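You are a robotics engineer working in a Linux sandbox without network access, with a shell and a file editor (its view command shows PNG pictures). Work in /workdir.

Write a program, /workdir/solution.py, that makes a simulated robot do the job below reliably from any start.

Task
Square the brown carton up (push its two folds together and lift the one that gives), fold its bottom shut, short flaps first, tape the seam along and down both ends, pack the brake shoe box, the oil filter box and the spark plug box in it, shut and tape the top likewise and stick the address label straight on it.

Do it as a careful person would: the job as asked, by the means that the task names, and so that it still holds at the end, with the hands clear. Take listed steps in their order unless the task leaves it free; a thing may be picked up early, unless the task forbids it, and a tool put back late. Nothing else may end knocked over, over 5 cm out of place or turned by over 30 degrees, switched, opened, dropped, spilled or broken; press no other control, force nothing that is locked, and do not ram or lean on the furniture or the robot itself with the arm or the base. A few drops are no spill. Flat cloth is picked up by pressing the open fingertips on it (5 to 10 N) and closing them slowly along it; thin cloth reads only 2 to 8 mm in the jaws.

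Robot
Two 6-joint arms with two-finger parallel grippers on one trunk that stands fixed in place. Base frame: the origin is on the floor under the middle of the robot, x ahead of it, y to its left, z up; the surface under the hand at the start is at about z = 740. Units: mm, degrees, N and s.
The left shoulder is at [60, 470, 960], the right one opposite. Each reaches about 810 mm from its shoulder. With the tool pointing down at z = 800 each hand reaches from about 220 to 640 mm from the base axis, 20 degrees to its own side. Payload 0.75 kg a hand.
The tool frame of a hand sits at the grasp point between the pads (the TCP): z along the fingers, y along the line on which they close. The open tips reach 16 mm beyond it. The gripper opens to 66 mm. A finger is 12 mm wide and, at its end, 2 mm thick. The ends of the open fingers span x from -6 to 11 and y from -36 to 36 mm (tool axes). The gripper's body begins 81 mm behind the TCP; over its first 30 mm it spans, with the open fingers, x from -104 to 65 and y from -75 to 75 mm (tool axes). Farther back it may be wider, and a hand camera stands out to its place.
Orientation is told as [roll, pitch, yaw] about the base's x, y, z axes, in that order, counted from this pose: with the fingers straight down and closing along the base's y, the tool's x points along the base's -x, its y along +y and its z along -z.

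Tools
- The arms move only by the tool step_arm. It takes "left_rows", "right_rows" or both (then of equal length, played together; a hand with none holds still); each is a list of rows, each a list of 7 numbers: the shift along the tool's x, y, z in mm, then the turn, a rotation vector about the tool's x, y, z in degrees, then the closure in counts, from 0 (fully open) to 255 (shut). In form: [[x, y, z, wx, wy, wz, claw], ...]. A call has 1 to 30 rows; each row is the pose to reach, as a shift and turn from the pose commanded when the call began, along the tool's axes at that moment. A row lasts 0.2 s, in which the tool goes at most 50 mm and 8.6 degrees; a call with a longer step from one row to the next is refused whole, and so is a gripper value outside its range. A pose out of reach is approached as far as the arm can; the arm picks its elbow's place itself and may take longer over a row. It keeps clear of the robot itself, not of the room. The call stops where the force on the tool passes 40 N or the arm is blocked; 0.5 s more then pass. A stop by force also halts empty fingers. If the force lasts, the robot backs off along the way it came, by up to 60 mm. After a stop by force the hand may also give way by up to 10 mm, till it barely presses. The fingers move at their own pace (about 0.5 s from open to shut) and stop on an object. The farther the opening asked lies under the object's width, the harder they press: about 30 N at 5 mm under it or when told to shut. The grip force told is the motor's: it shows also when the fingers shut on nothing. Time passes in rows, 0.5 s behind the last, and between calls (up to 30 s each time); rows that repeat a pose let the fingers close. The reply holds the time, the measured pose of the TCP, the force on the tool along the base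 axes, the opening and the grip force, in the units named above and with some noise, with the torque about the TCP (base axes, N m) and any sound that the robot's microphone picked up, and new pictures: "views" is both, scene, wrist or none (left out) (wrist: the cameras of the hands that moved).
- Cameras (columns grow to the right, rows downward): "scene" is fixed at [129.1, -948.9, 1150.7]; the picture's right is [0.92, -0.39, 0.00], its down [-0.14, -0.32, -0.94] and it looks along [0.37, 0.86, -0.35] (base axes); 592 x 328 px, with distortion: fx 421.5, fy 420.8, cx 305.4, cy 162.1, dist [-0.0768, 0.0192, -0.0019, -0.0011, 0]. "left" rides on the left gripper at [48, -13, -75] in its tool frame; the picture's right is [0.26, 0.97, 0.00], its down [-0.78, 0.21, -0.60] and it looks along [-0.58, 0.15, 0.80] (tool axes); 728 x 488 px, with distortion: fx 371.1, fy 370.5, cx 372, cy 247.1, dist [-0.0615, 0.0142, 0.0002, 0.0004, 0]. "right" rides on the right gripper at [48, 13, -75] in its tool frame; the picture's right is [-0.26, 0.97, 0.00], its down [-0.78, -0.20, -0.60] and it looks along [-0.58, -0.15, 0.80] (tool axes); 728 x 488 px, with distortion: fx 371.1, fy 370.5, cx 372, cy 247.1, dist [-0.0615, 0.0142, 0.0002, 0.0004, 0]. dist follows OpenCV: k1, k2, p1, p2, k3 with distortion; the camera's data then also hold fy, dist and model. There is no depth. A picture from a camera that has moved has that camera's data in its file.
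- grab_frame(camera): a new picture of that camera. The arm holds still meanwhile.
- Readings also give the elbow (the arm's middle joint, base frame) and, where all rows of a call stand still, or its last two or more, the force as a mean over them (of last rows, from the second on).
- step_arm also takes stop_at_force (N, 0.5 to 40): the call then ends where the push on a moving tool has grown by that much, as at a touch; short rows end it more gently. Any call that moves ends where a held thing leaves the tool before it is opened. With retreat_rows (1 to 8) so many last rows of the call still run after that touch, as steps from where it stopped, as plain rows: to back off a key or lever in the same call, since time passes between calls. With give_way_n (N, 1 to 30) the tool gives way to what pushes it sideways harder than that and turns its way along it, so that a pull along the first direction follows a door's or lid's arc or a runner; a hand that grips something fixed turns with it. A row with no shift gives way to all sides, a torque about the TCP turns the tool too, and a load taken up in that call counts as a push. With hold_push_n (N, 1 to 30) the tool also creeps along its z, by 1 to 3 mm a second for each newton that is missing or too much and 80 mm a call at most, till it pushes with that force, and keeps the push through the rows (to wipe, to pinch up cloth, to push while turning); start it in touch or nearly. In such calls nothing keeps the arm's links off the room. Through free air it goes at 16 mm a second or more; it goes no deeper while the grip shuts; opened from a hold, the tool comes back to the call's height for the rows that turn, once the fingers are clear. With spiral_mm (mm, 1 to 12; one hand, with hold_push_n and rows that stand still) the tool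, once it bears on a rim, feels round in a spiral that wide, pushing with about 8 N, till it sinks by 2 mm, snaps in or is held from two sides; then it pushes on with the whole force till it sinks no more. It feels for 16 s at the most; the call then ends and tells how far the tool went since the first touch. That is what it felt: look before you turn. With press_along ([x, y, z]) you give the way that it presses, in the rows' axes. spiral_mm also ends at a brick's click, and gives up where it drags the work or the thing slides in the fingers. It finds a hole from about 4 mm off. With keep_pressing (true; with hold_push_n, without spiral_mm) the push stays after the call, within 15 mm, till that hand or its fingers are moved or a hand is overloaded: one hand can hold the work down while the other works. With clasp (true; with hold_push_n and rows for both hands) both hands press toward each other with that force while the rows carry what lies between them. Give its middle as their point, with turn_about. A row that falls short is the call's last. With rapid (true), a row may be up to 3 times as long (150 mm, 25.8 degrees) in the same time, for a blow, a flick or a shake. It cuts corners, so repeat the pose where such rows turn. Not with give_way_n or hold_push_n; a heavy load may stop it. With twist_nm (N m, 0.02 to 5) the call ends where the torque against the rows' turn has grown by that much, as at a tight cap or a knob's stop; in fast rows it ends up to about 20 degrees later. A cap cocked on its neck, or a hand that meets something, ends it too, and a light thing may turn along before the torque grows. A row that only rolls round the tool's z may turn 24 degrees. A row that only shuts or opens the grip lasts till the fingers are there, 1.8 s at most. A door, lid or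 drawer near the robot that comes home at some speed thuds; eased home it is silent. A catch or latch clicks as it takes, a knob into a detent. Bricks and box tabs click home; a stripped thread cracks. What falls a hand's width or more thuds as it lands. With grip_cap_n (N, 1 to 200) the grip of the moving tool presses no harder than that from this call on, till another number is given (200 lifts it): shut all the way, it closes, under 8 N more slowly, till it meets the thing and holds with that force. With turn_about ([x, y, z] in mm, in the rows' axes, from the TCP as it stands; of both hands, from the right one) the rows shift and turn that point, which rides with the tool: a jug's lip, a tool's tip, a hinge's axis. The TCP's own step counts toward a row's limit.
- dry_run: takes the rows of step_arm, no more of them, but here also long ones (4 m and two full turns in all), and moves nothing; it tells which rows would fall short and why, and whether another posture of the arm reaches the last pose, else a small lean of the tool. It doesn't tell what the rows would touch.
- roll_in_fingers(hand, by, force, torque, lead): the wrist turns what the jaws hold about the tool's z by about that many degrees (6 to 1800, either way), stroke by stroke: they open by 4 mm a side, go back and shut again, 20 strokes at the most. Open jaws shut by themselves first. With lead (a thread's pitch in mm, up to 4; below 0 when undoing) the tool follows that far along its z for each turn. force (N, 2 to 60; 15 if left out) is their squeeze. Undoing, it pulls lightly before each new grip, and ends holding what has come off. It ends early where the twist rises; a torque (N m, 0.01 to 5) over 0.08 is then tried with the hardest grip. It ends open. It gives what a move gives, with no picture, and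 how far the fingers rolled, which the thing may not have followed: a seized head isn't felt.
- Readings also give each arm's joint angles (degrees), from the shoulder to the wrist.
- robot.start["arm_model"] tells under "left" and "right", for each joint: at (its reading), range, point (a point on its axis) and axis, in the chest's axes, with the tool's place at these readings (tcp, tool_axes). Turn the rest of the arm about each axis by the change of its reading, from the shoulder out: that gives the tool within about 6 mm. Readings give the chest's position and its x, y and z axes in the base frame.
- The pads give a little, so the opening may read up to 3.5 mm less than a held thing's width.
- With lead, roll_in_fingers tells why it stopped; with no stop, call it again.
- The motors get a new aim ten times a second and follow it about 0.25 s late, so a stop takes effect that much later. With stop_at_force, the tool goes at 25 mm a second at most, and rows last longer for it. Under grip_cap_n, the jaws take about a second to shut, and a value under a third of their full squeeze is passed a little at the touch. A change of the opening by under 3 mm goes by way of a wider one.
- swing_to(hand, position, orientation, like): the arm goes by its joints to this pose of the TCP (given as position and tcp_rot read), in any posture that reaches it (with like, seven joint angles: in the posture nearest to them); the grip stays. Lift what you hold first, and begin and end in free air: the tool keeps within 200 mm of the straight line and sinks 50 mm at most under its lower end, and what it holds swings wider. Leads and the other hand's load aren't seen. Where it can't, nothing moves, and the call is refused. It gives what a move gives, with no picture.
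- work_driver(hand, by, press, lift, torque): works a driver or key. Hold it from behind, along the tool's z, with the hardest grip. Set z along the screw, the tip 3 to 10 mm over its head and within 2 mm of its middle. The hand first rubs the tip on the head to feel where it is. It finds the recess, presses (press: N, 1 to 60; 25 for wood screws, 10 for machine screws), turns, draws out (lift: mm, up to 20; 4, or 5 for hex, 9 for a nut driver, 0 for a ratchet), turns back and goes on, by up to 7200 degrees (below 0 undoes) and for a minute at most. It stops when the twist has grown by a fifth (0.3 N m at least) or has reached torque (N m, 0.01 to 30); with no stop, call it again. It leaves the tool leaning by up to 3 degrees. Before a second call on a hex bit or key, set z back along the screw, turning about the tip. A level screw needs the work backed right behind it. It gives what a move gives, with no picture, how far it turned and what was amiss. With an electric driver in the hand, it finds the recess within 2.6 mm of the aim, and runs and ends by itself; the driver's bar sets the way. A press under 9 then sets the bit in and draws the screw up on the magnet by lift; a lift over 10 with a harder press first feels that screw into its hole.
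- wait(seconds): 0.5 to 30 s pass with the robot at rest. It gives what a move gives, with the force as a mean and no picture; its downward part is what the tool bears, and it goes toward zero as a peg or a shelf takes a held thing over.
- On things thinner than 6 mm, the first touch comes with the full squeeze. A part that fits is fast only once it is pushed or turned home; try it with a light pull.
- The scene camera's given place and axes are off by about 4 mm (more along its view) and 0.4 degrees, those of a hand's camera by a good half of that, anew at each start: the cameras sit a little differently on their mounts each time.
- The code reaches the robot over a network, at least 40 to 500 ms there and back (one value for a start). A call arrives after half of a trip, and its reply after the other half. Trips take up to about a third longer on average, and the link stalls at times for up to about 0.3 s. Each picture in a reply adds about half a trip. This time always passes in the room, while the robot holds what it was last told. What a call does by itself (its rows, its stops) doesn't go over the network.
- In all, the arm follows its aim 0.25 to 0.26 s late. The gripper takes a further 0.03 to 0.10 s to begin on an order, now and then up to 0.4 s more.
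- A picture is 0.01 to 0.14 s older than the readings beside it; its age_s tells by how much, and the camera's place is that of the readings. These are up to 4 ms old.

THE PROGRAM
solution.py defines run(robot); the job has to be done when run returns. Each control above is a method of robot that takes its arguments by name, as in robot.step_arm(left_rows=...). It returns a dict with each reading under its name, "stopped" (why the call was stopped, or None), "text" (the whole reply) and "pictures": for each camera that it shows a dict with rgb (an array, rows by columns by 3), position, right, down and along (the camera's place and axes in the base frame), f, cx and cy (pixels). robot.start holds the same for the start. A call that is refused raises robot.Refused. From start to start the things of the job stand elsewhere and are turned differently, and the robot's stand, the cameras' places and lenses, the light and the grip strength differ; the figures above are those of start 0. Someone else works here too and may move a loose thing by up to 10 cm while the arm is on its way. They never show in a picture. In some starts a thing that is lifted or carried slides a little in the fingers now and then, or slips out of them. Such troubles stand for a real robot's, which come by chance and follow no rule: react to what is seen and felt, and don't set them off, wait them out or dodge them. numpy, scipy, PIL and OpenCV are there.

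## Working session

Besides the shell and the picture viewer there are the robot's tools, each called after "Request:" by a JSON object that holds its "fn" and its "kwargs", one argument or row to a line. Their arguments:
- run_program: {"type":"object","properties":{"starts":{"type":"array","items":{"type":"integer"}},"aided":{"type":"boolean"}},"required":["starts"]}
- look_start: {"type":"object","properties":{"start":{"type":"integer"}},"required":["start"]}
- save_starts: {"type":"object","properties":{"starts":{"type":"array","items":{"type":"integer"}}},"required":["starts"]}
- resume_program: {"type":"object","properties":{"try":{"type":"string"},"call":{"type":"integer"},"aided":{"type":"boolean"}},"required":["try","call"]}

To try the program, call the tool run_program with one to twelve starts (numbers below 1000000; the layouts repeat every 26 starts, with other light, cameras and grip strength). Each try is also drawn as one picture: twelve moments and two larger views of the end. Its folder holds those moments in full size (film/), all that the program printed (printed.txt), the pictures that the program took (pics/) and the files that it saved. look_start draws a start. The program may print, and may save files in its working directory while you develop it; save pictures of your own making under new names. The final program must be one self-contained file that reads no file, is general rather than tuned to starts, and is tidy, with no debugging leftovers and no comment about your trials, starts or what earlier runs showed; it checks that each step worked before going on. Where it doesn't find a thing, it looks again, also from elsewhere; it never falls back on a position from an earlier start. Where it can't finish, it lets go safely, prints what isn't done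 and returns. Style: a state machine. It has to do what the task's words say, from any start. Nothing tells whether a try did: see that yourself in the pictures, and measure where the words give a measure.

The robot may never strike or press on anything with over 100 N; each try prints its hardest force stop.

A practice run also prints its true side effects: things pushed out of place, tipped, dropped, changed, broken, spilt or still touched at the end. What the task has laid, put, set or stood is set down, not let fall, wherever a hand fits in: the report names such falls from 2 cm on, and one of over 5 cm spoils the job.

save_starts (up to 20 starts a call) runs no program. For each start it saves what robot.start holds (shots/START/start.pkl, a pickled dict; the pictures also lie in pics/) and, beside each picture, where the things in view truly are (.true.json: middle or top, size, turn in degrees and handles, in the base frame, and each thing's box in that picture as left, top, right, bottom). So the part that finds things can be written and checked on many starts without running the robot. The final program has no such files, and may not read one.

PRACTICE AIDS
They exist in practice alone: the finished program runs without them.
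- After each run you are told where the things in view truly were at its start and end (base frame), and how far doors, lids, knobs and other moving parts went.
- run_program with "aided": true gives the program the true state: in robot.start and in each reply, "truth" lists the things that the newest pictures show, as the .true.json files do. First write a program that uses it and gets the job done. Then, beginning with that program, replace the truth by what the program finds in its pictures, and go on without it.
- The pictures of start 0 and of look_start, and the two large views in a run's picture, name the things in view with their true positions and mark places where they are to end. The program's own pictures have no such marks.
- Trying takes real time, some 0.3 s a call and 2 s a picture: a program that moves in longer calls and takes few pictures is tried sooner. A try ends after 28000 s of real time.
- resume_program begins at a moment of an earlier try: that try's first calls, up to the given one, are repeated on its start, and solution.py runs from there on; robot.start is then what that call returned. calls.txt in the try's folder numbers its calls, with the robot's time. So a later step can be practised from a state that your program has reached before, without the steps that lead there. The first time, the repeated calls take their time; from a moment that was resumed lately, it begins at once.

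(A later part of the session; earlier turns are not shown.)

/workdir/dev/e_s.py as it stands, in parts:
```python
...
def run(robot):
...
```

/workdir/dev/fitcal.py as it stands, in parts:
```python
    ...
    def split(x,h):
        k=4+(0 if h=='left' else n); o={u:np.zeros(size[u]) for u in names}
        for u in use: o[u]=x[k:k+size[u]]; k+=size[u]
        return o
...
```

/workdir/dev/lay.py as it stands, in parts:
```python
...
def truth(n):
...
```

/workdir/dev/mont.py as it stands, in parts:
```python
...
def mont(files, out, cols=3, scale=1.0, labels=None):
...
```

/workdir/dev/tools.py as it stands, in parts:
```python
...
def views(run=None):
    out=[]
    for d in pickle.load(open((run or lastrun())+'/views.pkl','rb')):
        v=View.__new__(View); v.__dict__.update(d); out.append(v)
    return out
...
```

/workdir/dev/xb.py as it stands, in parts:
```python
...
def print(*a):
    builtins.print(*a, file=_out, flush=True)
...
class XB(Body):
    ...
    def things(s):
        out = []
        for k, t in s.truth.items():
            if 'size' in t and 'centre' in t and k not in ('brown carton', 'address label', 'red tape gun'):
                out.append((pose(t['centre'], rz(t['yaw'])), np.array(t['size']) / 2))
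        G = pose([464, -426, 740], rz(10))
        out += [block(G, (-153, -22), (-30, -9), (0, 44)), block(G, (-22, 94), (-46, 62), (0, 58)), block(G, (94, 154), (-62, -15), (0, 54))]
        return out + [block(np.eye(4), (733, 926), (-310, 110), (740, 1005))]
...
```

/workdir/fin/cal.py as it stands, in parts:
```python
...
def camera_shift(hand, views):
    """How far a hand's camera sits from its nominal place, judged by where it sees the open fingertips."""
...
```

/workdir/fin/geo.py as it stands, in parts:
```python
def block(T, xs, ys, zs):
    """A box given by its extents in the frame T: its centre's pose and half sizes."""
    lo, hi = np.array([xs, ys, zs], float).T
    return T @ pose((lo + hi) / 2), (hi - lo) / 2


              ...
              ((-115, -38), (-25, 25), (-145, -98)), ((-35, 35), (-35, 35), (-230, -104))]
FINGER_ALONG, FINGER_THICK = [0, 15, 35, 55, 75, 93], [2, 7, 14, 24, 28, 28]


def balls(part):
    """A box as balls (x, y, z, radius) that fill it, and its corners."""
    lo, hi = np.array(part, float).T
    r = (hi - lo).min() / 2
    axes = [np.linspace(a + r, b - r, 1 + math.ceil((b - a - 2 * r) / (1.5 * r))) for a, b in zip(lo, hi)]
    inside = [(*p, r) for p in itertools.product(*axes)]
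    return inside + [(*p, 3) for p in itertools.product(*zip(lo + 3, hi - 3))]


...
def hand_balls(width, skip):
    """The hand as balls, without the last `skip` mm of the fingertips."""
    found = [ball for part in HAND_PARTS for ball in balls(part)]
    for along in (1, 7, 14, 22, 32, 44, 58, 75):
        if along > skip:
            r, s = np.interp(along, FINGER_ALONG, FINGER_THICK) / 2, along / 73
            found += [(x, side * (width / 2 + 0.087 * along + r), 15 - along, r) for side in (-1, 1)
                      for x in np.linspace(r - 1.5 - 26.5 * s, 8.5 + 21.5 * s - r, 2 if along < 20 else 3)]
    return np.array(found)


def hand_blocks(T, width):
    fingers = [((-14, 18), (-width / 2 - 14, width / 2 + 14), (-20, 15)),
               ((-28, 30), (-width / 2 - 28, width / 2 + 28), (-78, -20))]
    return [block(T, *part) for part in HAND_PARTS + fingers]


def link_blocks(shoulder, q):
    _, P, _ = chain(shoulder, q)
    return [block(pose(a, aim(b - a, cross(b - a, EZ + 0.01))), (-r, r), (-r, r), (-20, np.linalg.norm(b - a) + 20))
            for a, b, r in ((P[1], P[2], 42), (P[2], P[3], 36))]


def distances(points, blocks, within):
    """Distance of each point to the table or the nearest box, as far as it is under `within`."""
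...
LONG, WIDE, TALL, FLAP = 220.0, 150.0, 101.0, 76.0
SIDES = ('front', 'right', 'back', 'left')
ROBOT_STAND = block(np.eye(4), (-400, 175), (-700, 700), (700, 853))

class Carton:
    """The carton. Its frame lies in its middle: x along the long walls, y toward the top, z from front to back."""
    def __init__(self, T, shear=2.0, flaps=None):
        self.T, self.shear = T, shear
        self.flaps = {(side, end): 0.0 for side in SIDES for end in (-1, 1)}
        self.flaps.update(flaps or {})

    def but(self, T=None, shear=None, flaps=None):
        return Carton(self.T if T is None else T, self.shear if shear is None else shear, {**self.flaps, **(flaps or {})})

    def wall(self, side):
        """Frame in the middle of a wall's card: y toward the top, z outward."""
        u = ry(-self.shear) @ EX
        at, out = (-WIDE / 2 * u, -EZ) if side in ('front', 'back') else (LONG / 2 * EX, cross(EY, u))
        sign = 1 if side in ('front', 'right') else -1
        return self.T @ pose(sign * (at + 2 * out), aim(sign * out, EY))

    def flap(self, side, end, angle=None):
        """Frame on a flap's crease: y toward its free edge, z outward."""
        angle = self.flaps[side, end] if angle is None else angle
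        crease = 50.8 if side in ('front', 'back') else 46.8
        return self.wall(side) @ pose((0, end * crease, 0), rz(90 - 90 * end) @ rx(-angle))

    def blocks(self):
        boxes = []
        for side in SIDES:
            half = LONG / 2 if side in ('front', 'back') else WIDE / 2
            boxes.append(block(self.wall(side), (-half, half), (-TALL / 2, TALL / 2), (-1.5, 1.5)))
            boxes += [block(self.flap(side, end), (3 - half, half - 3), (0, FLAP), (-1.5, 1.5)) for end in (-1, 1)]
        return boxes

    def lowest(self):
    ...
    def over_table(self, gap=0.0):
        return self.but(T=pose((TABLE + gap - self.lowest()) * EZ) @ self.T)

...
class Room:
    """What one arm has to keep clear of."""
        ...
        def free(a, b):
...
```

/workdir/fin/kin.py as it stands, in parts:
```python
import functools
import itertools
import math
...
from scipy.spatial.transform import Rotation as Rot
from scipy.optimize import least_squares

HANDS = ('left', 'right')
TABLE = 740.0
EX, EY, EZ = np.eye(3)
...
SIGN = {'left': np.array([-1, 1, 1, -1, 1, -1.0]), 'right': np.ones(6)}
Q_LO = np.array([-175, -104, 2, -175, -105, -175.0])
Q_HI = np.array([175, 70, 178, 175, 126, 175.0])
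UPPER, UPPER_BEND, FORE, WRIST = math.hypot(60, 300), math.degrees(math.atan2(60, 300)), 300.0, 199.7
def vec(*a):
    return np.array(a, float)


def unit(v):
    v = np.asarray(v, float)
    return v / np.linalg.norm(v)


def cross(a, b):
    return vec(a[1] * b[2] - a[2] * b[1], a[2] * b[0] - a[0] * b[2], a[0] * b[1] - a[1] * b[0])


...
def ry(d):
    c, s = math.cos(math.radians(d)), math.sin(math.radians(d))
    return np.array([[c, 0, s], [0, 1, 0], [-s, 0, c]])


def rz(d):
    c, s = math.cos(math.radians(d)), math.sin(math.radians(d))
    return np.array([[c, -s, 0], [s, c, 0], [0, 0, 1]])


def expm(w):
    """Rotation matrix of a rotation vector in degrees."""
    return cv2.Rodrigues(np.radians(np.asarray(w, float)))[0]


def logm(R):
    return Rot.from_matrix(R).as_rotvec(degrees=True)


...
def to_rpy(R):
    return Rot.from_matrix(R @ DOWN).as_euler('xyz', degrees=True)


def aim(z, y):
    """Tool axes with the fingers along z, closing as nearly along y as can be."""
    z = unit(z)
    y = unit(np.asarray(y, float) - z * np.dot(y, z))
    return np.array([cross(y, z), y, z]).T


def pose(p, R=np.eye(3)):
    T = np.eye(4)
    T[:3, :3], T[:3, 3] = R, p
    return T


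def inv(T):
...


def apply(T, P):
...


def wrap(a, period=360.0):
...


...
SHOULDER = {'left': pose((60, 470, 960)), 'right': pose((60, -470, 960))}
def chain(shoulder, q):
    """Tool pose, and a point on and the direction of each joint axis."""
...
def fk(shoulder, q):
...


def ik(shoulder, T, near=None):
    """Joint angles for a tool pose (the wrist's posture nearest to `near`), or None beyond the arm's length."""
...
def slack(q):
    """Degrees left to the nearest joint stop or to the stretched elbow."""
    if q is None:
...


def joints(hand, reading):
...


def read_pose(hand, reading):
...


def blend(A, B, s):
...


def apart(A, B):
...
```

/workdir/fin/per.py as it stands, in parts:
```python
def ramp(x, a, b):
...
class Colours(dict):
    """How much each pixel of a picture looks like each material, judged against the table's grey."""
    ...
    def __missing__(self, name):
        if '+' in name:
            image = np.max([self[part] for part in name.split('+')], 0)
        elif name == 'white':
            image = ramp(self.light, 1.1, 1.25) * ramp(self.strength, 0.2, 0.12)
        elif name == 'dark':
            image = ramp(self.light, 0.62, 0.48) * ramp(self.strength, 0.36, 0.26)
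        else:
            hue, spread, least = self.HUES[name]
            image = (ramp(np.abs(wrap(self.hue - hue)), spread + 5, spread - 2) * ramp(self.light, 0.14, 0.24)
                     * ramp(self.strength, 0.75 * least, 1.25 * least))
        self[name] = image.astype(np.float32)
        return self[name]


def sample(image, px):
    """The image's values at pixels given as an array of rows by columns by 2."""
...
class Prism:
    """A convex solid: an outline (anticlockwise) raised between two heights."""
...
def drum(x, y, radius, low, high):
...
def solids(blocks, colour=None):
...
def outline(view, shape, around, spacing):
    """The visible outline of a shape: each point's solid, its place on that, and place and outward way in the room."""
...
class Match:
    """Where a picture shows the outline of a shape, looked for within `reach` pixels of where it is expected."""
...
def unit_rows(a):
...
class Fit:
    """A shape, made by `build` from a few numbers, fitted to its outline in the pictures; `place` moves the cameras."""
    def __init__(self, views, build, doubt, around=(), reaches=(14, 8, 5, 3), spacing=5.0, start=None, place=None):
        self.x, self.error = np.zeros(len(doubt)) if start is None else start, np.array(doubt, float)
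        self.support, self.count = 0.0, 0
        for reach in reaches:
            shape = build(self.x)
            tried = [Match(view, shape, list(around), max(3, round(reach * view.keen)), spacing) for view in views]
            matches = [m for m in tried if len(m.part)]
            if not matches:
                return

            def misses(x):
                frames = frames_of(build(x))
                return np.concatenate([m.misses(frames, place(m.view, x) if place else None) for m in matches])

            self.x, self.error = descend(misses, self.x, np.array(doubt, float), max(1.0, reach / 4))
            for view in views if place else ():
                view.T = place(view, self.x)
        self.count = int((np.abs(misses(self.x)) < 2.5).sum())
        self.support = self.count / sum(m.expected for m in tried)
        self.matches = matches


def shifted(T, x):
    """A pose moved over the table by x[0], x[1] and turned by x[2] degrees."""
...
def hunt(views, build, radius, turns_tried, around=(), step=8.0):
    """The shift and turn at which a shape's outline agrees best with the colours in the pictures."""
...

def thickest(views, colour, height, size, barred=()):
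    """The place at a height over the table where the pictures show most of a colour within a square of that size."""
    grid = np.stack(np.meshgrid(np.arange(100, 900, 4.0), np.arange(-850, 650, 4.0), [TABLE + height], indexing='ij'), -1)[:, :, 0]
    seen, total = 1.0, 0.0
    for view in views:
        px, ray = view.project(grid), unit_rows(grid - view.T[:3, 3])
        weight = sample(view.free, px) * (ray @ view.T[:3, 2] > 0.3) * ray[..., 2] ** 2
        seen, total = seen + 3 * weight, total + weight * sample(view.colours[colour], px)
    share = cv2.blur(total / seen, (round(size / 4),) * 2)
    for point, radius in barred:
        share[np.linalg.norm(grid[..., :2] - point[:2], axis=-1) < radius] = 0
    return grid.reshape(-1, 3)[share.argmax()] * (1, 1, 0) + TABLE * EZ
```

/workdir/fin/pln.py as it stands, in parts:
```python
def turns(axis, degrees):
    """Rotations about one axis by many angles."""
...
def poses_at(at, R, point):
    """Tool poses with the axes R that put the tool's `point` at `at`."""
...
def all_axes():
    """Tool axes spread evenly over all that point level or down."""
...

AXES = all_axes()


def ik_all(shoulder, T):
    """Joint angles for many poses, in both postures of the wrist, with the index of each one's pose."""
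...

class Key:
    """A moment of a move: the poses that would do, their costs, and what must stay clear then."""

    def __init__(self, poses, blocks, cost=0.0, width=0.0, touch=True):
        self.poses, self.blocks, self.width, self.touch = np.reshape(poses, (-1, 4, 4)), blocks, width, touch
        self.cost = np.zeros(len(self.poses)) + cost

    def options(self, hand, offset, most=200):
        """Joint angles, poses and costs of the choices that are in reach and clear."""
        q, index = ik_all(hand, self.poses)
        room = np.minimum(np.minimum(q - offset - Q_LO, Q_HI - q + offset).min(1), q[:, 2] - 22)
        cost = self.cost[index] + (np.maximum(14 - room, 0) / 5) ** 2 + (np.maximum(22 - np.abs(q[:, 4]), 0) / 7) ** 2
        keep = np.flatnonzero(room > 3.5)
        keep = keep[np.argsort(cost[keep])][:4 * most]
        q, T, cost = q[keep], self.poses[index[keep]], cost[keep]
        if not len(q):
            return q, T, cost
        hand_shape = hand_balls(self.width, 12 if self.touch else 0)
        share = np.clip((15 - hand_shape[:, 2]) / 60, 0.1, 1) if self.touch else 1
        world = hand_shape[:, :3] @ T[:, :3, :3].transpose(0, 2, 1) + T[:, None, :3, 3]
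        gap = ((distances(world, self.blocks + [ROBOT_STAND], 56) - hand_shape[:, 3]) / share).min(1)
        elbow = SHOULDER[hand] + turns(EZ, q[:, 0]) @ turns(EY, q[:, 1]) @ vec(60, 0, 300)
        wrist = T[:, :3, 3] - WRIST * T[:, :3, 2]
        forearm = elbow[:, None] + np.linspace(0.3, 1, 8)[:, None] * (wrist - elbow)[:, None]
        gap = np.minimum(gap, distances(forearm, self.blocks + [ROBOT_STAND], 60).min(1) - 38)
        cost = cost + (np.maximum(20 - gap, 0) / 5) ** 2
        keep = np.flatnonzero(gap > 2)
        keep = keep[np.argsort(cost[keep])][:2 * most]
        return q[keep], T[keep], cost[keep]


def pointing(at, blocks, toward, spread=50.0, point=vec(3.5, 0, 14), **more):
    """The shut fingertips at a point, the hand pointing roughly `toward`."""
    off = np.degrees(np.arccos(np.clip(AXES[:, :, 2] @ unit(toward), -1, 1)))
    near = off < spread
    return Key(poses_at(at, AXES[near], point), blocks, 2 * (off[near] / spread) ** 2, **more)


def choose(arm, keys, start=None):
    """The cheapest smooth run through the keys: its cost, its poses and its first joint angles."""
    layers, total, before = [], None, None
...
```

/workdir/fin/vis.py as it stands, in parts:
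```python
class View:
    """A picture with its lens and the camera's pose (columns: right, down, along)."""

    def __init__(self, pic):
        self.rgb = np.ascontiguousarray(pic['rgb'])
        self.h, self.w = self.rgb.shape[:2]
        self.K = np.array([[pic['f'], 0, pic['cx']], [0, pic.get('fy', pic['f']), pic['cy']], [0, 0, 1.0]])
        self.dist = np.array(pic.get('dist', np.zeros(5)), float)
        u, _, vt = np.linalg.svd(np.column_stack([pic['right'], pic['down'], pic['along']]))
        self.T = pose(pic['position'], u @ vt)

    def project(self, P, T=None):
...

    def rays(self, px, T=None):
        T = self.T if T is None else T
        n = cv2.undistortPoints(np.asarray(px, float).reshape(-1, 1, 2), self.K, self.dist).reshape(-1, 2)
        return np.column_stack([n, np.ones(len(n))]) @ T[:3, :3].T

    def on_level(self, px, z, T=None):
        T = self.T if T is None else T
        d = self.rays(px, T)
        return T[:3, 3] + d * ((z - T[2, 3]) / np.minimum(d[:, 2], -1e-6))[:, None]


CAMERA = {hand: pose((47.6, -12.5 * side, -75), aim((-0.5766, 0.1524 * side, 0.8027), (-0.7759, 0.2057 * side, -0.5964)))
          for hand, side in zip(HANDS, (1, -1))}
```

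```bash
cd /workdir/fin && python3 - <<'E'
s=open('pln.py').read()
s=s[:s.index('class Key:')]+'''class Key:
    """A moment of a move: the poses that would do, their costs, what must stay clear, and the push to have."""

    def __init__(self, poses, blocks, cost=0.0, width=0.0, touch=True, push=(0, 0, 0), held=()):
        self.poses, self.blocks, self.width, self.touch = np.reshape(poses, (-1, 4, 4)), list(blocks), width, touch
        self.cost, self.push, self.held = np.zeros(len(self.poses)) + cost, np.array(push, float), held

    def options(self, arm, more=(), most=200):
        """Joint angles, poses and costs of the choices that are in reach and clear, also of the boxes in `more`."""
        q, index = ik_all(arm.shoulder, self.poses)
        room = np.minimum(np.minimum(q - arm.offset - Q_LO, Q_HI - q + arm.offset).min(1), q[:, 2] - 22)
        cost = self.cost[index] + (np.maximum(14 - room, 0) / 5) ** 2 + (np.maximum(22 - np.abs(q[:, 4]), 0) / 7) ** 2
        keep = np.flatnonzero(room > 3.5)
        keep = keep[np.argsort(cost[keep])][:4 * most]
        q, T, cost = q[keep], self.poses[index[keep]], cost[keep]
        if not len(q):
            return q, T, cost
        blocks = [*self.blocks, *more, ROBOT_STAND]
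        shape = np.array([*hand_balls(self.width, 12 if self.touch else 0), *self.held])
        share = np.clip((15 - shape[:, 2]) / 60, 0.1, 1) if self.touch else 1
        world = shape[:, :3] @ T[:, :3, :3].transpose(0, 2, 1) + T[:, None, :3, 3]
        gap = ((distances(world, blocks, 56) - shape[:, 3]) / share).min(1)
        elbow = apply(arm.shoulder, turns(EZ, q[:, 0]) @ turns(EY, q[:, 1]) @ vec(60, 0, 300))
        wrist = T[:, :3, 3] - WRIST * T[:, :3, 2]
        forearm = elbow[:, None] + np.linspace(0.3, 1, 8)[:, None] * (wrist - elbow)[:, None]
        gap = np.minimum(gap, distances(forearm, blocks, 60).min(1) - 38)
        cost = cost + (np.maximum(20 - gap, 0) / 5) ** 2
        keep = np.flatnonzero(gap > 2)
        keep = keep[np.argsort(cost[keep])][:2 * most]
        return q[keep], T[keep], cost[keep]


def pointing(at, blocks, toward, spread=60.0, **more):
    """The shut fingertips at a point, the hand pointing roughly `toward`."""
    off = np.degrees(np.arccos(np.clip(AXES[:, :, 2] @ unit(toward), -1, 1)))
    near = off < spread
    return Key(poses_at(at, AXES[near], TIP - EZ), blocks, 2 * (off[near] / spread) ** 2, **more)


class Run:
    """One hand's way through its keys: a pose, joint angles and a push for each."""

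    def __init__(self, keys, poses, q, cost):
        self.poses, self.q, self.cost = poses, q, cost
        self.pushes, self.widths = [key.push for key in keys], [key.width for key in keys]


def choose(arm, keys, start=None, beside=None):
    """The cheapest smooth run through the keys, clear of the other hand's run; None if there is none."""
    layers, before, total = [], None if start is None else start[None], np.zeros(1)
    for i, key in enumerate(keys):
        at = min(i, len(beside.poses) - 1) if beside else 0
        q, T, cost = key.options(arm, hand_blocks(beside.poses[at], beside.widths[at]) if beside else ())
        if not len(q):
            return None
        if before is None:
            total, came = cost + np.abs(q - arm.q) @ vec(0, 0, 0, 1, 1, 1) / 200, None
        else:
            step = np.abs(q[:, None] - before[None])
            ways = total + (step[..., 3:] ** 2).sum(-1) / 400 + np.where(step.max(-1) > 60, np.inf, 0)
            total, came = cost + ways.min(1), ways.argmin(1)
        layers.append((q, T, came))
        before = q
    k, poses, angles = int(total.argmin()), [], []
    for q, T, came in layers[::-1]:
        poses.insert(0, T[k])
        angles.insert(0, q[k])
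        k = None if came is None else came[k]
    between = [blend(A, B, s) for A, B in zip(poses, poses[1:]) for s in (0.25, 0.5, 0.75, 1)]
    if np.isfinite(total.min()) and arm.reaches(between, angles[0]):
        return Run(keys, poses, angles, float(total.min()))
    return None


def cost_of(plan):
    return sum(run.cost for run in plan.values()) if plan else math.inf
'''
s=s.replace("AXES = all_axes()\n","AXES = all_axes()\n")
open('pln.py','w').write(s)
E
cat > mot.py <<'E'


# Servo model, per joint: sag (degrees per N m of weight), friction at rest and its growth with the load.
SAG = vec(0, 0.154, 0.11, 0.6, 0.4, 0)
STICK = vec(0.24, 0.15, 0.10, 0.30, 0.12, 0.42)
STICK_LOAD = vec(0, 0.07, 0.085, 0.1, 0.06, 0.5)
FLEX = vec(0, 0.02, -0.16, 0, 0, 0)
GIVE = vec(0.78, 0.2, 0.17, 0.6, 0.4, 2.0)
PARK = vec(0, -20, 115, 0, 80, 0)
OPEN, SHUT = 66.0, 0.0
NO_PUSH = np.zeros(3)


class Trouble(Exception):
    """A step did not work."""


class NoWay(Trouble):
    """An arm cannot get to a pose."""


class Stopped(Trouble):
    """The robot ended a move early."""


def other(hand):
    return HANDS[hand == 'left']


class Arm:
    """One arm: turns true tool poses into commands, allowing for its mount, joint offsets, sag and friction."""

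    def __init__(self, hand, reading):
        self.hand, self.shoulder, self.offset = hand, SHOULDER[hand], np.zeros(6)
        self.empty()
        self.take(reading)
        self.opening, self.adrift = self.width, True
        self.adopt()

    def empty(self):
        """No load (mass, centre), nothing held (name, boxes in tool axes); pushes act at the fingertips."""
        self.load, self.holds, self.held, self.point = (0.0, np.zeros(3)), None, [], TIP

    def take(self, reading):
        self.read = read_pose(self.hand, reading)
        q = ik(SHOULDER[self.hand], self.read, joints(self.hand, reading))
        self.q_read = joints(self.hand, reading) if q is None else q
        self.width = reading[self.hand + '_gripper_width']

    def adopt(self):
        """Takes the pose that the arm is in as its goal."""
        self.sent, self.q, self.goal = self.read.copy(), self.bent() + self.offset, self.actual
        self.way, self.bias, self.press = np.zeros(6), np.zeros(6), NO_PUSH

    def weight(self, q):
        T, P, A = chain(self.shoulder, q)
        tau = np.zeros(6)
        for mass, at, n in ((0.8, (P[1] + P[2]) / 2, 2), (0.75, (P[2] + P[3]) / 2, 3),
                            (1.0, apply(T, (0, 0, -120)), 6), (self.load[0], apply(T, self.load[1]), 6)):
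            d = at - P[:n]
            tau[:n] += 0.00981 * mass * (A[:n, 1] * d[:, 0] - A[:n, 0] * d[:, 1])
        return tau

    def bent(self):
        return self.q_read + FLEX * self.weight(self.q_read)

    @property
    def actual(self):
        return fk(self.shoulder, self.bent() + self.offset)

    def lag(self):
        """Where the pushing point is, seen from where it should be."""
        return apply(self.actual, self.point) - apply(self.goal, self.point)

    def blocks(self):
        held = [(self.goal @ T, half) for T, half in self.held]
        return hand_blocks(self.goal, self.width) + link_blocks(self.shoulder, self.q) + held

    def step(self, q, way, press=NO_PUSH):
        """A moment of a move, with the pose to command for it."""
        tau, (T, P, A) = self.weight(q), chain(self.shoulder, q)
        aimed = q - self.offset - (FLEX + SAG) * tau + way * (STICK + STICK_LOAD * np.abs(tau)) + self.bias
        if press.any():
            aimed += GIVE * (A * np.cross(apply(T, self.point) - P, press)).sum(1) / 1000
        aimed = np.clip(aimed, np.maximum(Q_LO + 0.1, (-180, -180, 17, -180, -180, -180)), Q_HI - 0.1)
        return T, q, way, press, fk(SHOULDER[self.hand], aimed)

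    def reaches(self, poses, q):
        for T in poses:
            q = ik(self.shoulder, T, q)
            if q is None or slack(q - self.offset) < 1.5:
                return False
        return True


class Body:
    """Both arms. `heard` gathers the sounds that the robot picks up."""

    def __init__(self, robot):
        self.robot, self.heard = robot, []
        self.arm = {h: Arm(h, robot.start) for h in HANDS}

    def call(self, name, **arguments):
        try:
            reply = getattr(self.robot, name)(**arguments)
        except self.robot.Refused as why:
            raise NoWay(f'{name} was refused: {why}')
        if 'left_position' in reply:
            for arm in self.arm.values():
                arm.take(reply)
        self.heard += [line for line in reply['text'].splitlines() if line.startswith('heard')]
        return reply

    def hears(self, sound):
        """Whether the sound came since this was last asked."""
        heard, self.heard = self.heard, []
        return any(sound in line for line in heard)

    def move(self, poses=None, press=None, widths=None, speed=8.0, turn=4.0, hold=0):
        """Plays tool poses, the hands in step; `press` holds the push to have at each pose, or at the last."""
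        plan = {h: np.reshape(p, (-1, 4, 4)) for h, p in (poses or {}).items()}
        for h in {**(widths or {}), **(press or {})}:
            plan.setdefault(h, self.arm[h].goal[None])
            self.arm[h].opening = (widths or {}).get(h, self.arm[h].opening)
        count, keys = max(len(p) for p in plan.values()), {}
        for h, p in plan.items():
            arm = self.arm[h]
            push = np.reshape((press or {}).get(h, arm.press), (-1, 3))
            push = push if len(push) == count else np.linspace(arm.press, push[-1], count + 1)[1:]
            keys[h] = [(arm.goal, arm.press)] + [(p[min(i, len(p) - 1)], push[i]) for i in range(count)]
        rows = {h: [] for h in plan}
        for i in range(count):
            gaps = [(*apart(k[i][0], k[i + 1][0]), np.linalg.norm(k[i + 1][1] - k[i][1])) for k in keys.values()]
            n = max(1, math.ceil((np.array(gaps) / (speed, turn, 2.0)).max() - 1e-6))
            for h, k in keys.items():
                (A, a), (B, b) = k[i], k[i + 1]
                rows[h] += [(blend(A, B, s), a + s * (b - a)) for s in np.arange(1, n + 1) / n]
        steps = {h: [] for h in plan}
        for h in plan:
            arm = self.arm[h]
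            q, way, turning = arm.q, arm.way, arm.q
            for T, push in rows[h] + rows[h][-1:] * hold:
                q = ik(arm.shoulder, T, q)
                if q is None or slack(q - arm.offset) < min(0.5, slack(arm.q - arm.offset) - 0.5):
                    raise NoWay(f'the {h} arm does not reach {np.round(T[:3, 3])}')
                moved = np.abs(q - turning) > 0.06
                way, turning = np.where(moved, np.sign(q - turning), way), np.where(moved, q, turning)
                steps[h].append(arm.step(q, way, push))
        self.send(steps)

    def play(self, plan, first, last, **how):
        """Plays the keys from `first` to `last` of each hand's run."""
        self.move({h: run.poses[first:last + 1] for h, run in plan.items()},
                  {h: run.pushes[first:last + 1] for h, run in plan.items()}, **how)

    def send(self, steps):
        spread, before = {h: [] for h in steps}, {h: self.arm[h].sent for h in steps}
        for row in zip(*steps.values()):
            n = max(1, math.ceil((np.array([apart(before[h], s[4]) for h, s in zip(steps, row)]) / (49.0, 8.4)).max()))
            for h, s in zip(steps, row):
                spread[h] += [s[:4] + (blend(before[h], s[4], (k + 1) / n),) for k in range(n)]
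                before[h] = s[4]
        total = len(next(iter(spread.values())))
        size = math.ceil(total / math.ceil(total / 30))
        for first in range(0, total, size):
            rows = {}
            for h, s in spread.items():
                local = [inv(self.arm[h].sent) @ step[4] for step in s[first:first + size]]
                claw = min(255, max(0, round(255 * (1 - self.arm[h].opening / OPEN))))
                rows[h + '_rows'] = [[*map(float, D[:3, 3]), *map(float, logm(D[:3, :3])), claw] for D in local]
            stopped = self.call('step_arm', **rows)['stopped']
            for h, s in spread.items():
                arm = self.arm[h]
                arm.goal, arm.q, arm.way, arm.press, arm.sent = s[first:first + size][-1]
                if stopped:
                    arm.adopt()
                    arm.adrift = True
            if stopped:
                raise Stopped(stopped)

    def grip(self, hand, width):
        self.move(widths={hand: width}, hold=3)
        return self.arm[hand].width

    def travel(self, hand, q, blocks, width=None):
        """Goes through free air to these joint angles, round the obstacles and the other arm."""
        arm = self.arm[hand]
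        width = arm.opening if width is None else width
        held = [ball for T, half in arm.held for ball in balls((-half, half), T)]
        blocks = [*blocks, *self.arm[other(hand)].blocks()]
        if Room(arm, blocks, arm.width if held else width, held).gap(q) < 1:
            raise NoWay(f'something is where the {hand} hand has to go')
        passing = arm.opening if held else min(width, arm.opening)
        path = Room(arm, blocks, arm.width if held else passing, held).way(arm.q, q)
        if path is None:
            raise NoWay(f'the {hand} arm finds no clear way')
        arm.bias, arm.opening, steps, before = np.zeros(6), passing, [], arm.q
        for p in path:
            n = 1 + int(np.max(np.abs(p - before) / (3.5, 3.5, 4.5, 6, 6, 7)) * (1.6 if held else 1))
            way = np.where(np.abs(p - before) > 0.06, np.sign(p - before), arm.way)
            steps += [arm.step(before + s * (p - before), way) for s in np.arange(1, n + 1) / n]
            before = p
        self.send({hand: steps})
        if width > passing:
            self.grip(hand, width)
        if arm.adrift:
            self.anchor(arm)

    def anchor(self, arm):
        """Rows are relative, so after a stop the command is tied to a known pose again."""
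        like = np.insert((arm.q - arm.offset) * SIGN[arm.hand], 2, 0)
        with contextlib.suppress(NoWay):
            arm.adrift = bool(self.call('swing_to', hand=arm.hand, position=arm.sent[:3, 3].tolist(),
                                        orientation=to_rpy(arm.sent[:3, :3]).tolist(), like=like.tolist())['stopped'])

    def settle(self, *hands, within=1.2):
        """Takes out what is left of the error in free air."""
        for _ in range(3):
            steps = {}
            for arm in (self.arm[h] for h in hands):
                off, turned = apart(arm.actual, arm.goal)
                if off > within or turned > within * 0.7:
                    error = arm.q - arm.bent() - arm.offset
                    big = np.abs(error) > 0.05
                    arm.bias = arm.bias + np.where(big & ((np.sign(error) == arm.way) | (np.abs(error) > 0.4)), error, 0)
                    steps[arm.hand] = [arm.step(arm.q, np.where(big, np.sign(error), arm.way), arm.press)]
            if not steps:
                return
            self.send(steps)
E
python3 - <<'E'
def sub(f,*pairs):
    s=open(f).read()
    for a,b in pairs:
        assert a in s,(f,a); s=s.replace(a,b)
    open(f,'w').write(s)
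sub('kin.py',("import functools\n","import contextlib\nimport functools\n"),("from scipy.optimize import least_squares\n",""))
sub('geo.py',('''def balls(part):
    """A box as balls (x, y, z, radius) that fill it, and its corners."""
    lo, hi = np.array(part, float).T
''','''def balls(corners, T=np.eye(4)):
    """A box, given by two corners in the frame T, as balls (x, y, z, radius) that fill it and its corners."""
    lo, hi = corners
'''),
("""    inside = [(*p, r) for p in itertools.product(*axes)]
    return inside + [(*p, 3) for p in itertools.product(*zip(lo + 3, hi - 3))]""",
"""    inside = [(*apply(T, p), r) for p in itertools.product(*axes)]
    return inside + [(*apply(T, p), 3) for p in itertools.product(*zip(lo + 3, hi - 3))]"""),
("for ball in balls(part)]","for ball in balls(np.array(part, float).T)]"),
("FINGER_ALONG, FINGER_THICK","TIP = vec(3.5, 0, 15)\nFINGER_ALONG, FINGER_THICK") if 0 else ("\nFINGER_ALONG, FINGER_THICK = ","\nTIP = vec(3.5, 0, 15)\nFINGER_ALONG, FINGER_THICK = "),
("""    def blocks(self):
        boxes = []
        for side in SIDES:
            half = LONG / 2 if side in ('front', 'back') else WIDE / 2
            boxes.append(block(self.wall(side), (-half, half), (-TALL / 2, TALL / 2), (-1.5, 1.5)))
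            boxes += [block(self.flap(side, end), (3 - half, half - 3), (0, FLAP), (-1.5, 1.5)) for end in (-1, 1)]
        return boxes
""","""    def blocks(self, *without):
        \"\"\"Its walls and flaps, leaving out the flaps named.\"\"\"
        boxes = []
        for side in SIDES:
            half = LONG / 2 if side in LONG_SIDES else WIDE / 2
            boxes.append((self.wall(side), vec(half, TALL / 2, 1.5)))
            boxes += [(self.flap(side, end) @ pose(FLAP / 2 * EY), vec(half - 3, FLAP / 2, 1.5))
                      for end in (BOTTOM, TOP) if (side, end) not in without]
        return boxes

    def folded(self, sides, end, angle):
        return self.but(flaps={(side, end): angle for side in sides})

    def facing(self, hand, sides=SIDES):
        \"\"\"The one of these walls that looks most toward the hand's side.\"\"\"
        return max(sides, key=lambda side: self.wall(side)[1, 2] * SHOULDER[hand][1, 3])
"""),
("SIDES = ('front', 'right', 'back', 'left')\n","LONG_SIDES, SHORT_SIDES = ('front', 'back'), ('left', 'right')\nSIDES = LONG_SIDES + SHORT_SIDES\nBOTTOM, TOP = -1, 1\n"),
("for end in (-1, 1)}","for end in (BOTTOM, TOP)}"),("side in ('front', 'back')","side in LONG_SIDES"),
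("        self.T, self.shear = T, shear\n","        self.T, self.shear, self.walls = T, shear, {}\n"),
("""        u = ry(-self.shear) @ EX
        at, out = (-WIDE / 2 * u, -EZ) if side in LONG_SIDES else (LONG / 2 * EX, cross(EY, u))
        sign = 1 if side in ('front', 'right') else -1
        return self.T @ pose(sign * (at + 2 * out), aim(sign * out, EY))""",
"""        if side not in self.walls:
            u = ry(-self.shear) @ EX
            at, out = (-WIDE / 2 * u, -EZ) if side in LONG_SIDES else (LONG / 2 * EX, cross(EY, u))
            sign = 1 if side in ('front', 'right') else -1
            self.walls[side] = self.T @ pose(sign * (at + 2 * out), aim(sign * out, EY))
        return self.walls[side]"""))
sub('vis.py',("""    def __init__(self, pic):
        self.rgb""","""    def __init__(self, camera, pic):
        self.camera, self.keen = camera, 0.4 if camera == 'scene' else 1.0
        self.rgb"""),("        self.T = pose(pic['position'], u @ vt)\n","        self.T = self.told = pose(pic['position'], u @ vt)\n"),
("""    def rays(self, px, T=None):
        T = self.T if T is None else T
        n = cv2.undistortPoints(np.asarray(px, float).reshape(-1, 1, 2), self.K, self.dist).reshape(-1, 2)
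        return np.column_stack([n, np.ones(len(n))]) @ T[:3, :3].T

    def on_level(self, px, z, T=None):
        T = self.T if T is None else T
        d = self.rays(px, T)
        return T[:3, 3] + d * ((z - T[2, 3]) / np.minimum(d[:, 2], -1e-6))[:, None]

""",""))
sub('per.py',("        elif name == 'dark':","        elif name == 'paper':\n            image = ramp(self.light, 0.6, 0.8) * ramp(self.strength, 0.27, 0.17)\n        elif name == 'dark':"),
("ramp(self.light, 0.62, 0.48) * ramp(self.strength, 0.36, 0.26)","ramp(self.light, 0.68, 0.52) * ramp(self.strength, 0.42, 0.32)"),
("        self.matches = matches\n",""),
("self.support, self.count = 0.0, 0","self.support, self.count, self.expected = 0.0, 0, 0"),
("            matches = [m for m in tried if len(m.part)]\n","            matches, self.expected = [m for m in tried if len(m.part)], sum(m.expected for m in tried)\n"),
("self.count / sum(m.expected for m in tried)","self.count / self.expected"),
)
E
cat > obj.py <<'E'


class Thing:
    """Something that stands on a level: its frame, the solids that show in pictures and the boxes that it fills."""

    def __init__(self, T, looks, fills):
        self.T, self.looks, self.fills = T, looks, fills

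    def at(self, T):
        thing = copy.copy(self)
        thing.T = T
        return thing

    def shape(self):
        return [(self.T @ T, solid, colour) for T, solid, colour in self.looks]

    def blocks(self):
        return [(self.T @ T, half) for T, half in self.fills]


def part(xs, ys, zs):
    return block(np.eye(4), xs, ys, zs)


class Box(Thing):
    def __init__(self, colour, length, width, height):
        x, y = (-length / 2, length / 2), (-width / 2, width / 2)
        looks = solids([part(x, y, (height * 0.6, height))], colour + '+white') + solids([part(x, y, (0, height * 0.6))])
        super().__init__(np.eye(4), looks, [part(x, y, (0, height))])
        self.colour, self.size = colour, vec(length, width, height)

    def tumbled(self):
        """The box as it lies on its two largest faces."""
        a, b, c = sorted(self.size, reverse=True)
        return [Box(self.colour, a, b, c), Box(self.colour, a, c, b)]


BOXES = {'brake shoe box': Box('red', 116, 54, 34), 'oil filter box': Box('green', 50, 50, 40),
         'spark plug box': Box('yellow', 86, 24, 24)}

# The tape gun lies on its side: x toward its nose, z up. It runs along -y when its nose is down.
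ROLLER, HANDLE = vec(142, -50, 29), part((-151, -24), (-29.5, -8.5), (15, 43))
GUN = Thing(np.eye(4),
            [(np.eye(4), drum(40, 8, 53.5, 5, 53), 'tape'), (np.eye(4), drum(40, 8, 36, 5, 54), 'red'),
             (np.eye(4), Prism([(84, 32), (128, -45), (129, -44), (85, 33)], 5, 53), 'tape'),
             *solids([HANDLE], 'red'), *solids([part((120, 156), (-64, -18), (4, 54)), part((-60, 120), (-48, 0), (0, 4))])],
            [HANDLE, part((-22, 94), (-46, 62), (0, 58)), part((94, 154), (-62, -15), (0, 54))])

# The label lies on its feeder and juts out toward -y.
LABEL_LENGTH, LABEL_WIDTH, LABEL = 114.0, 76.0, pose((0, -27, 75), rz(90))
FEEDER = Thing(np.eye(4), solids([part((-38, 38), (-84, 30), (74.5, 75))], 'paper') + solids([part((-59, 59), (-54, 58), (40, 74))], 'dark'),
               [part((-60, 60), (-60, 60), (0, 75))])
STUCK_LABEL = Thing(np.eye(4), solids([part((-57, 57), (-38, 38), (0, 0.5))], 'paper'), [])

# The leaflet leans away from its lower edge, which runs along y.
LEAFLET = Thing(np.eye(4), [], [block(pose(0 * EX, ry(30)), (-5, 100), (-260, 260), (-10, 310))])
FLAT = Thing(np.eye(4), solids(Carton(pose(6.1 * EZ)).blocks(), 'card'), [])
E
sed -i 's/^import functools/import copy\nimport functools/' kin.py
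cat > eye.py <<'E'


# Joint angles from which the hands' cameras see the table from many sides.
SURVEY = {'left': [(14, 7, 119, -52, 70, -62), (-9, 10, 116, -58, 50, -116), (-69, 24, 82, 14, 58, -107),
                   (-45, 50, 37, 6, 110, 42), (-66, 50, 42, 31, 95, 127), (-67, 22, 96, 57, 34, 105)],
          'right': [(34, 28, 82, -33, 99, -70), (54, 42, 57, -37, 100, -98), (47, 47, 44, 3, 103, 91),
                    (62, 42, 49, -6, 85, 84), (36, 16, 113, 87, 24, 81), (-60, 7, 125, 49, 81, 19)]}
UNSEEN = [part((100, 900), (-900, 900), (TABLE, 830)), part((570, 900), (-550, 150), (TABLE, 1005))]

# How far the unknowns may be off. An arm: joints, camera (shift, turn), shoulder (shift, tilt). Then the fixed camera.
ARM_DOUBT, SCENE_DOUBT = [2.5] * 6 + [0.4] * 3 + [0.3] * 3 + [4, 3, 2, 0.35, 0.35], [4, 4, 7, 0.4, 0.4, 0.4]
UNKNOWNS = {'left': slice(0, 17), 'right': slice(17, 34), 'scene': slice(34, 40)}


class Eyes:
    """The three cameras, and what they tell about the robot's own errors."""

    def __init__(self, body):
        self.body, self.errors = body, np.zeros(40)
        self.mount, self.grey, self.clear = dict(CAMERA), {}, {}

    def look(self, camera):
        view = View(camera, self.body.call('grab_frame', camera=camera)['pictures'][camera])
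        view.robot = solids([part((-400, 160), (-700, 700), (800, 833))])
        for hand, arm in self.body.arm.items():
            if hand == camera:
                view.q, view.open = arm.bent(), arm.width > OPEN - 3
            else:
                view.robot += solids(arm.blocks())
        return self.prepare(view)

    def prepare(self, view):
        """Gives a picture its camera's true pose, its colours and the part that the fingers leave free."""
        view.T = self.place(view, self.errors[UNKNOWNS[view.camera]])
        view.colours, view.free = Colours(view.rgb, self.grey.get(view.camera)), np.zeros((view.h, view.w), np.float32)
        view.free[4:-4, 4:-4] = 1
        if view.camera in self.clear:
            view.free *= self.clear[view.camera] if view.open else self.beside_fingers([view])
        return view

    @staticmethod
    def beside_fingers(views):
        dark = (np.mean([view.colours['dark'] for view in views], 0) > 0.8).astype(np.uint8)
        dark[:100] = 0
        return 1 - cv2.dilate(cv2.morphologyEx(dark, cv2.MORPH_OPEN, np.ones((7, 7))), np.ones((9, 9)))

    @staticmethod
    def shoulder(hand, errors):
        return SHOULDER[hand] @ pose(errors[12:15], expm((*errors[15:17], 0)))

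    def place(self, view, errors):
        if view.camera == 'scene':
            return view.told @ pose(errors[:3], expm(errors[3:]))
        tool = fk(self.shoulder(view.camera, errors), view.q + errors[:6])
        return tool @ self.mount[view.camera] @ pose(errors[6:9], expm(errors[9:12]))

    def learn_cameras(self, views):
        """Each camera's colour cast and, for the hands, its place against the fingertips and their outline."""
        for camera in UNKNOWNS:
            own = [view for view in views if view.camera == camera]
            self.grey[camera] = np.median([view.colours.grey for view in own], 0)
            if camera in HANDS:
                self.mount[camera] = pose(camera_shift(camera, own)) @ CAMERA[camera]
                self.clear[camera] = self.beside_fingers(own)
        for view in views:
            self.prepare(view)

    def calibrate(self, views, things, reaches, spacing):
        """Fits the robot's errors and the things' places together, so that all pictures agree; gives the share that does."""
        first, count = dict(things), len(self.errors)
        shape = functools.lru_cache(64)(lambda name, *x: first[name].at(shifted(first[name].T, x)).shape())
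        place = functools.lru_cache(64)(lambda view, *x: self.place(view, np.array(x)))
        fit = Fit(views, lambda x: sum((shape(name, *d) for name, d in zip(first, x[count:].reshape(-1, 3))), []),
                  ARM_DOUBT * 2 + SCENE_DOUBT + [40, 40, 10] * len(first), (), reaches, spacing,
                  np.append(self.errors, np.zeros(3 * len(first))), lambda view, x: place(view, *x[UNKNOWNS[view.camera]]))
        self.errors = fit.x[:count]
        for name, d in zip(first, fit.x[count:].reshape(-1, 3)):
            things[name] = first[name].at(shifted(first[name].T, d))
        for hand, arm in self.body.arm.items():
            errors = self.errors[UNKNOWNS[hand]]
            arm.q = arm.q - arm.offset + errors[:6]
            arm.shoulder, arm.offset = self.shoulder(hand, errors), errors[:6]
            arm.goal = fk(arm.shoulder, arm.q)
        return fit.support


def locate(views, thing, around=(), radius=0.0, turns_tried=(0,), step=8.0):
    """The thing where the pictures show it, within a radius of where it is thought to be, and the fit that says so."""
    def shapes(start):
        return lambda x: start.at(shifted(start.T, x)).shape()

    if radius:
        thing = thing.at(shifted(thing.T, hunt(views, shapes(thing), radius, turns_tried, around, step)))
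    fit = Fit(views, shapes(thing), [20, 20, 10], around, spacing=4.0)
    return thing.at(shifted(thing.T, fit.x)), fit


def find_box(views, box, around=(), barred=(), level=TABLE):
    middle = thickest(views, box.colour, level + box.size[2], box.size[1] + 10, barred)
    return locate(views, box.at(pose((*middle, level))), around, 32, range(0, 180, 15), 5)


def find_gun(views):
    roll = thickest(views, 'tape', TABLE + 53, 100)
    tries = [locate(views, GUN.at(pose((*roll, TABLE), rz(yaw)) @ pose((-40, -8, 0))), (), 60, (-20, -10, 0, 10, 20))
             for yaw in (0, 45, -45)]
    return max(tries, key=lambda found: found[1].count)


def find_feeder(views):
    middles = itertools.product((480, 620), (-60, 80, 220))
    tries = [locate(views, FEEDER.at(pose((*middle, TABLE), rz(-90))), (), 100, range(-40, 41, 10)) for middle in middles]
    return max(tries, key=lambda found: found[1].count * found[1].support)


def find_leaflet(views, around):
    """The leaflet, from the straight edge beyond which the table turns brighter."""
    along, best = np.linspace(-200, 200, 26), (-np.inf, None)
    middles = np.array(list(itertools.product(np.arange(500, 860, 3.0), np.arange(-420, 40, 30.0), [TABLE])))
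    for yaw in range(-20, 21, 2):
        line, score = middles[:, None] + along[:, None] * rz(yaw)[:, 1], np.zeros(len(middles))
        for view in views:
            near, far = (view.project(line + side * 5 * rz(yaw)[:, 0]) for side in (-1, 1))
            light, paper = view.colours.light, view.colours['paper'] * view.free
            rise = np.log((sample(light, far) + 0.01) / (sample(light, near) + 0.01))
            score += (np.clip(rise / 0.15, -1, 1) * sample(paper, far) * sample(paper, near)).sum(1)
        if score.max() > best[0]:
            best = (score.max(), LEAFLET.at(pose(middles[score.argmax()], rz(yaw))))
    return best[1] if best[0] > 8 else None


def fit_carton(views, carton, around, radius=0.0):
    """The carton's place, squareness and open flaps as the pictures show them."""
    flat = carton.shear < 10
    loose = [] if flat else [flap for flap, angle in carton.flaps.items() if angle < 70 and flap[1] * carton.T[2, 1] > -0.5]

    def built(x):
        flaps = {flap: carton.flaps[flap] + turn for flap, turn in zip(loose, x[4:])}
        return carton.but(shifted(carton.T, x), carton.shear + x[3], flaps).over_table()

    def shape(x):
        return solids(built(x).blocks(), 'card+tape')

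    if radius:
        shift = hunt(views, lambda x: shape(np.append(x, 0)), radius, range(-40, 41, 10), around, 10)
        carton = carton.but(T=shifted(carton.T, shift))
    fit = Fit(views, shape, [25, 25, 10, 0.5 if flat else 4] + [8] * len(loose), around, (30, 18, 10, 6, 4), 7.0)
    return built(fit.x), fit
E
python3 - <<'E'
s=open('per.py').read()
a=s.index('def thickest'); s=s[:a]+'''def thickest(views, colour, level, size, barred=()):
    """The place (x, y) on a level where the pictures show most of a colour within a square of that size."""
    grid = np.stack(np.meshgrid(np.arange(100, 900, 4.0), np.arange(-850, 650, 4.0), [level], indexing='ij'), -1)[:, :, 0]
    seen, total = 1.0, 0.0
    for view in views:
        px, ray = view.project(grid), unit_rows(grid - view.T[:3, 3])
        weight = sample(view.free, px) * (ray @ view.T[:3, 2] > 0.3) * ray[..., 2] ** 2
        seen, total = seen + 3 * weight, total + weight * sample(view.colours[colour], px)
    share = cv2.blur(total / seen, (round(size / 4),) * 2)
    for point, radius in barred:
        share[np.linalg.norm(grid[..., :2] - point[:2], axis=-1) < radius] = 0
    return grid.reshape(-1, 3)[share.argmax(), :2]
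'''
open('per.py','w').write(s)
E
cat > /workdir/dev/lib.py <<'E'
import sys,pickle,glob,os,time
sys.path.insert(0,'/workdir/dev')
from mont import mont
for f in 'kin vis geo pln mot per obj cal eye'.split(): exec(compile(open(f'/workdir/fin/{f}.py').read(),f,'exec'))
np.set_printoptions(suppress=True, precision=1, linewidth=200)
def err(T,U,per=360):
    d=T[:2,3]-U[:2,3]; return f"{d[0]:5.1f}{d[1]:5.1f}{wrap(logm(T[:3,:3]@U[:3,:3].T)[2],per):5.1f}"
def overlay(v,shape,s=1,around=()):
    im=cv2.resize(v.rgb[...,::-1],None,fx=s,fy=s,interpolation=cv2.INTER_CUBIC).copy()
    dot=lambda p,c:cv2.circle(im,tuple(int(a) for a in ((p+.5)*s-.5)*8),8,c,-1,cv2.LINE_AA,3)
    for p in v.project(outline(v,shape,list(around),2)[2]):
        if abs(p).max()<2000: dot(p,(255,0,0))
    m=Match(v,shape,list(around),5,4)
    for p in (m.px if len(m.part) else []): dot(p,(0,255,0))
    return im
def old_views(d,E):
    out=[]
    for o in pickle.load(open(d+'/views.pkl','rb')):
        v=View.__new__(View); v.__dict__.update(o); v.keen=0.4 if v.camera=='scene' else 1
        v.robot=solids([part((-400,160),(-700,700),(800,833))])
        for h,(T,w) in v.arms.items():
            if h!=v.camera: v.robot+=solids(hand_blocks(T,w)+link_blocks(SHOULDER[h],ik(SHOULDER[h],T)))
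            else: a=E.body.arm[h]; a.q_read=v.q_read; v.q=a.bent(); v.open=w>63
        out.append(E.prepare(v))
    return out
class FakeRobot:
    def __init__(s,n=11): s.start=pickle.load(open(f'/workdir/shots/{n}/start.pkl','rb'))
def true_poses(T):
    P=lambda t,off=0:pose([*t['centre'][:2],740],rz(t['yaw']))@pose([off,0,0])
    return {n:P(T[k],75 if k=='brown carton' else 0) for k,n in (('brown carton','carton'),('red tape gun','tape gun'),('label feeder',)*2,('leaflet',)*2,*((b,b) for b in BOXES)) if k in T}
E
cat > /workdir/dev/t_survey.py <<'E'
exec(open('/workdir/dev/lib.py').read())
for d in sorted(glob.glob('/workdir/runs/051_*')):
    if len(sys.argv)>1 and d.split('start')[1] not in sys.argv[1:]: continue
    t0=time.time(); E=Eyes(Body(FakeRobot())); V=old_views(d,E); U=true_poses(pickle.load(open(d+'/truth.pkl','rb')))
    E.learn_cameras(V)
    th={'carton':locate(V[-1:],FLAT.at(pose((*thickest(V,'card',748,240),740),rz(-60))),(),80,range(-90,90,10),12)[0]}
    E.calibrate(V,th,(70,45,25,14),14); t1=time.time(); S={}
    th['tape gun'],S['tape gun']=find_gun(V); th['label feeder'],S['label feeder']=find_feeder(V); t2=time.time()
    for n,b in BOXES.items(): th[n],S[n]=find_box(V,b,(),[(th['tape gun'].T[:3,3],200)])
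    sup=E.calibrate(V,th,(20,12,8,5,3,3),7); t3=time.time(); L=find_leaflet(V,[])
    print(d[-2:],*[f"|{n[0]}{err(t.T,U[n],90 if 'oil' in n else 180) if n in U else ''} {locate(V,t)[1].support*100:.0f}" for n,t in th.items()],f'{sup:.2f}','L',L and L.T[:2,3],L and 'leaflet' in U and err(L.T,U['leaflet']@pose((0,-96,0),rz(90))),np.diff([t0,t1,t2,t3,time.time()]).round())
    pickle.dump((E.errors,E.mount,E.grey,E.clear),open(f'/tmp/eye{d.split("start")[1]}.pkl','wb'))
if len(sys.argv)==2: mont([overlay(V[i],sum((t.shape() for t in th.values()),[]),1.2) for i in (2,3,10,11)],"/workdir/view/a.png",2,1)
E
cd ../dev; (python3 t_survey.py 0 1 2 5 6 10 > /tmp/c1.txt 2>&1 &); python3 t_survey.py 12 13 17 20 21 22; sleep 5; cat /tmp/c1.txt
```

```text
12 |c -1.2  2.6 -0.4 93 |t -5.0  3.3 -0.1 75 |l  1.3  2.1 -0.0 53 |b  1.0  2.2 -0.7 93 |o  1.0  1.9 -0.4 82 |s  0.8  3.3 -0.5 90 0.83 L [ 656. -210.]   0.9 -9.4  0.0 [ 6. 12. 11.  8.]
13 |c -3.6 -0.2 -0.1 85 |t -6.6  1.9  0.1 83 |l -0.7 -0.4 -0.9 63 |b -2.0  0.1 -0.5 90 |o -1.4  0.8 -0.5 96 |s -2.9 -0.1  0.4 89 0.81 L [ 608. -210.]  -2.0 14.3 -1.0 [ 5. 11. 10.  7.]
17 |c -1.8  1.3 -0.3 94 |t -4.6  2.9  0.3 81 |l -0.3  0.8 -0.2 59 |b -1.8  1.3 -0.1 93 |o -1.5  1.7  0.1 97 |s -2.2  1.3 -0.4 88 0.85 L [ 632. -240.]  -1.0 10.0  0.0 [ 4. 13. 12.  8.]
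20 |c -0.1 -0.4  0.3 94 |t -2.3  1.7  0.1 86 |l  1.1  0.4  0.3 69 |b -0.2  0.2 -0.3 95 |o -1.1 -0.4  0.4 89 |s -0.2  0.8  1.1 82 0.90 L [ 731. -120.]   4.0-45.0  0.0 [ 6. 13. 12.  8.]
21 |c  4.0  4.4  0.6 91 |t  3.5  5.3  0.6 85 |l  3.2  5.9  0.9 53 |b  1.0  3.6  0.2 93 |o  1.5  4.2 -0.1 99 |s  2.2  3.8  0.3 96 0.86 L [ 719. -420.] False [ 5. 12. 11.  9.]
22 |c  9.7  4.4  0.2 95 |t  7.0  3.3  0.4 82 |l 11.0  4.8 -0.1 58 |b  7.1  5.5 -0.3 94 |o  7.9  5.1  0.7 85 |s  9.2  3.9 -0.2 88 0.87 L [ 806. -210.] False [ 6. 15. 12.  8.]
t0 |c  0.2  2.6  0.0 95 |t -1.4  1.4 -0.0 76 |l -0.4  3.2  0.5 58 |b -2.1  2.3  0.3 97 |o -1.2  1.9  0.4 98 |s -2.6  1.6  0.6 78 0.85 L [ 674. -240.] False [ 6. 12. 11.  7.]
t1 |c  1.9  3.3 -0.2 91 |t  0.4  3.9  0.1 78 |l  2.1  3.2  0.1 65 |b  1.4  3.8  0.1 93 |o  0.6  3.7  0.5 95 |s  1.0  3.0 -0.5 97 0.86 L [ 737. -420.] False [ 5. 12. 10.  7.]
10 |c  0.9 -2.5 -0.3 82 |t -3.6 -2.3  0.4 79 |l  2.5 -3.2 -0.3 57 |b  1.7 -2.5 -0.7 98 |o  2.1 -2.9 -0.1 97 |s  1.7 -1.6  0.9 94 0.80 L [ 563. -270.]   2.5  1.0  0.0 [ 4. 13. 12.  8.]
t2 |c -2.6 -1.3  0.0 92 |t -5.8  0.3 -0.0 80 |l -2.1 -1.2 -0.0 55 |b -3.4 -1.1  0.0 88 |o -3.4 -1.7  0.1 82 |s -2.9 -1.4 -0.2 91 0.84 L [ 632. -210.]  -1.0-10.0  0.0 [ 5. 14. 12.  7.]
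t5 |c -1.7 -0.2  0.1 94 |t -5.5  2.3 -0.1 83 |l -1.4 -0.9 -0.5 51 |b -2.1  0.4 -0.2 88 |o -1.7 -0.2 -0.3 88 |s -1.8 -0.5 -0.5 93 0.85 L [ 569. -150.]   1.8 -9.0  1.0 [ 4. 14. 11.  8.]
t6 |c  1.1  2.4  0.2 94 |t -1.3  3.5  0.0 79 |l  1.3  2.6  0.1 58 |b -0.3  1.9  0.5 98 |o -0.8  1.7  0.7 82 |s  0.1  1.8  0.4 95 0.88 L [ 788. -150.] False [ 6. 14. 11.  8.]
```

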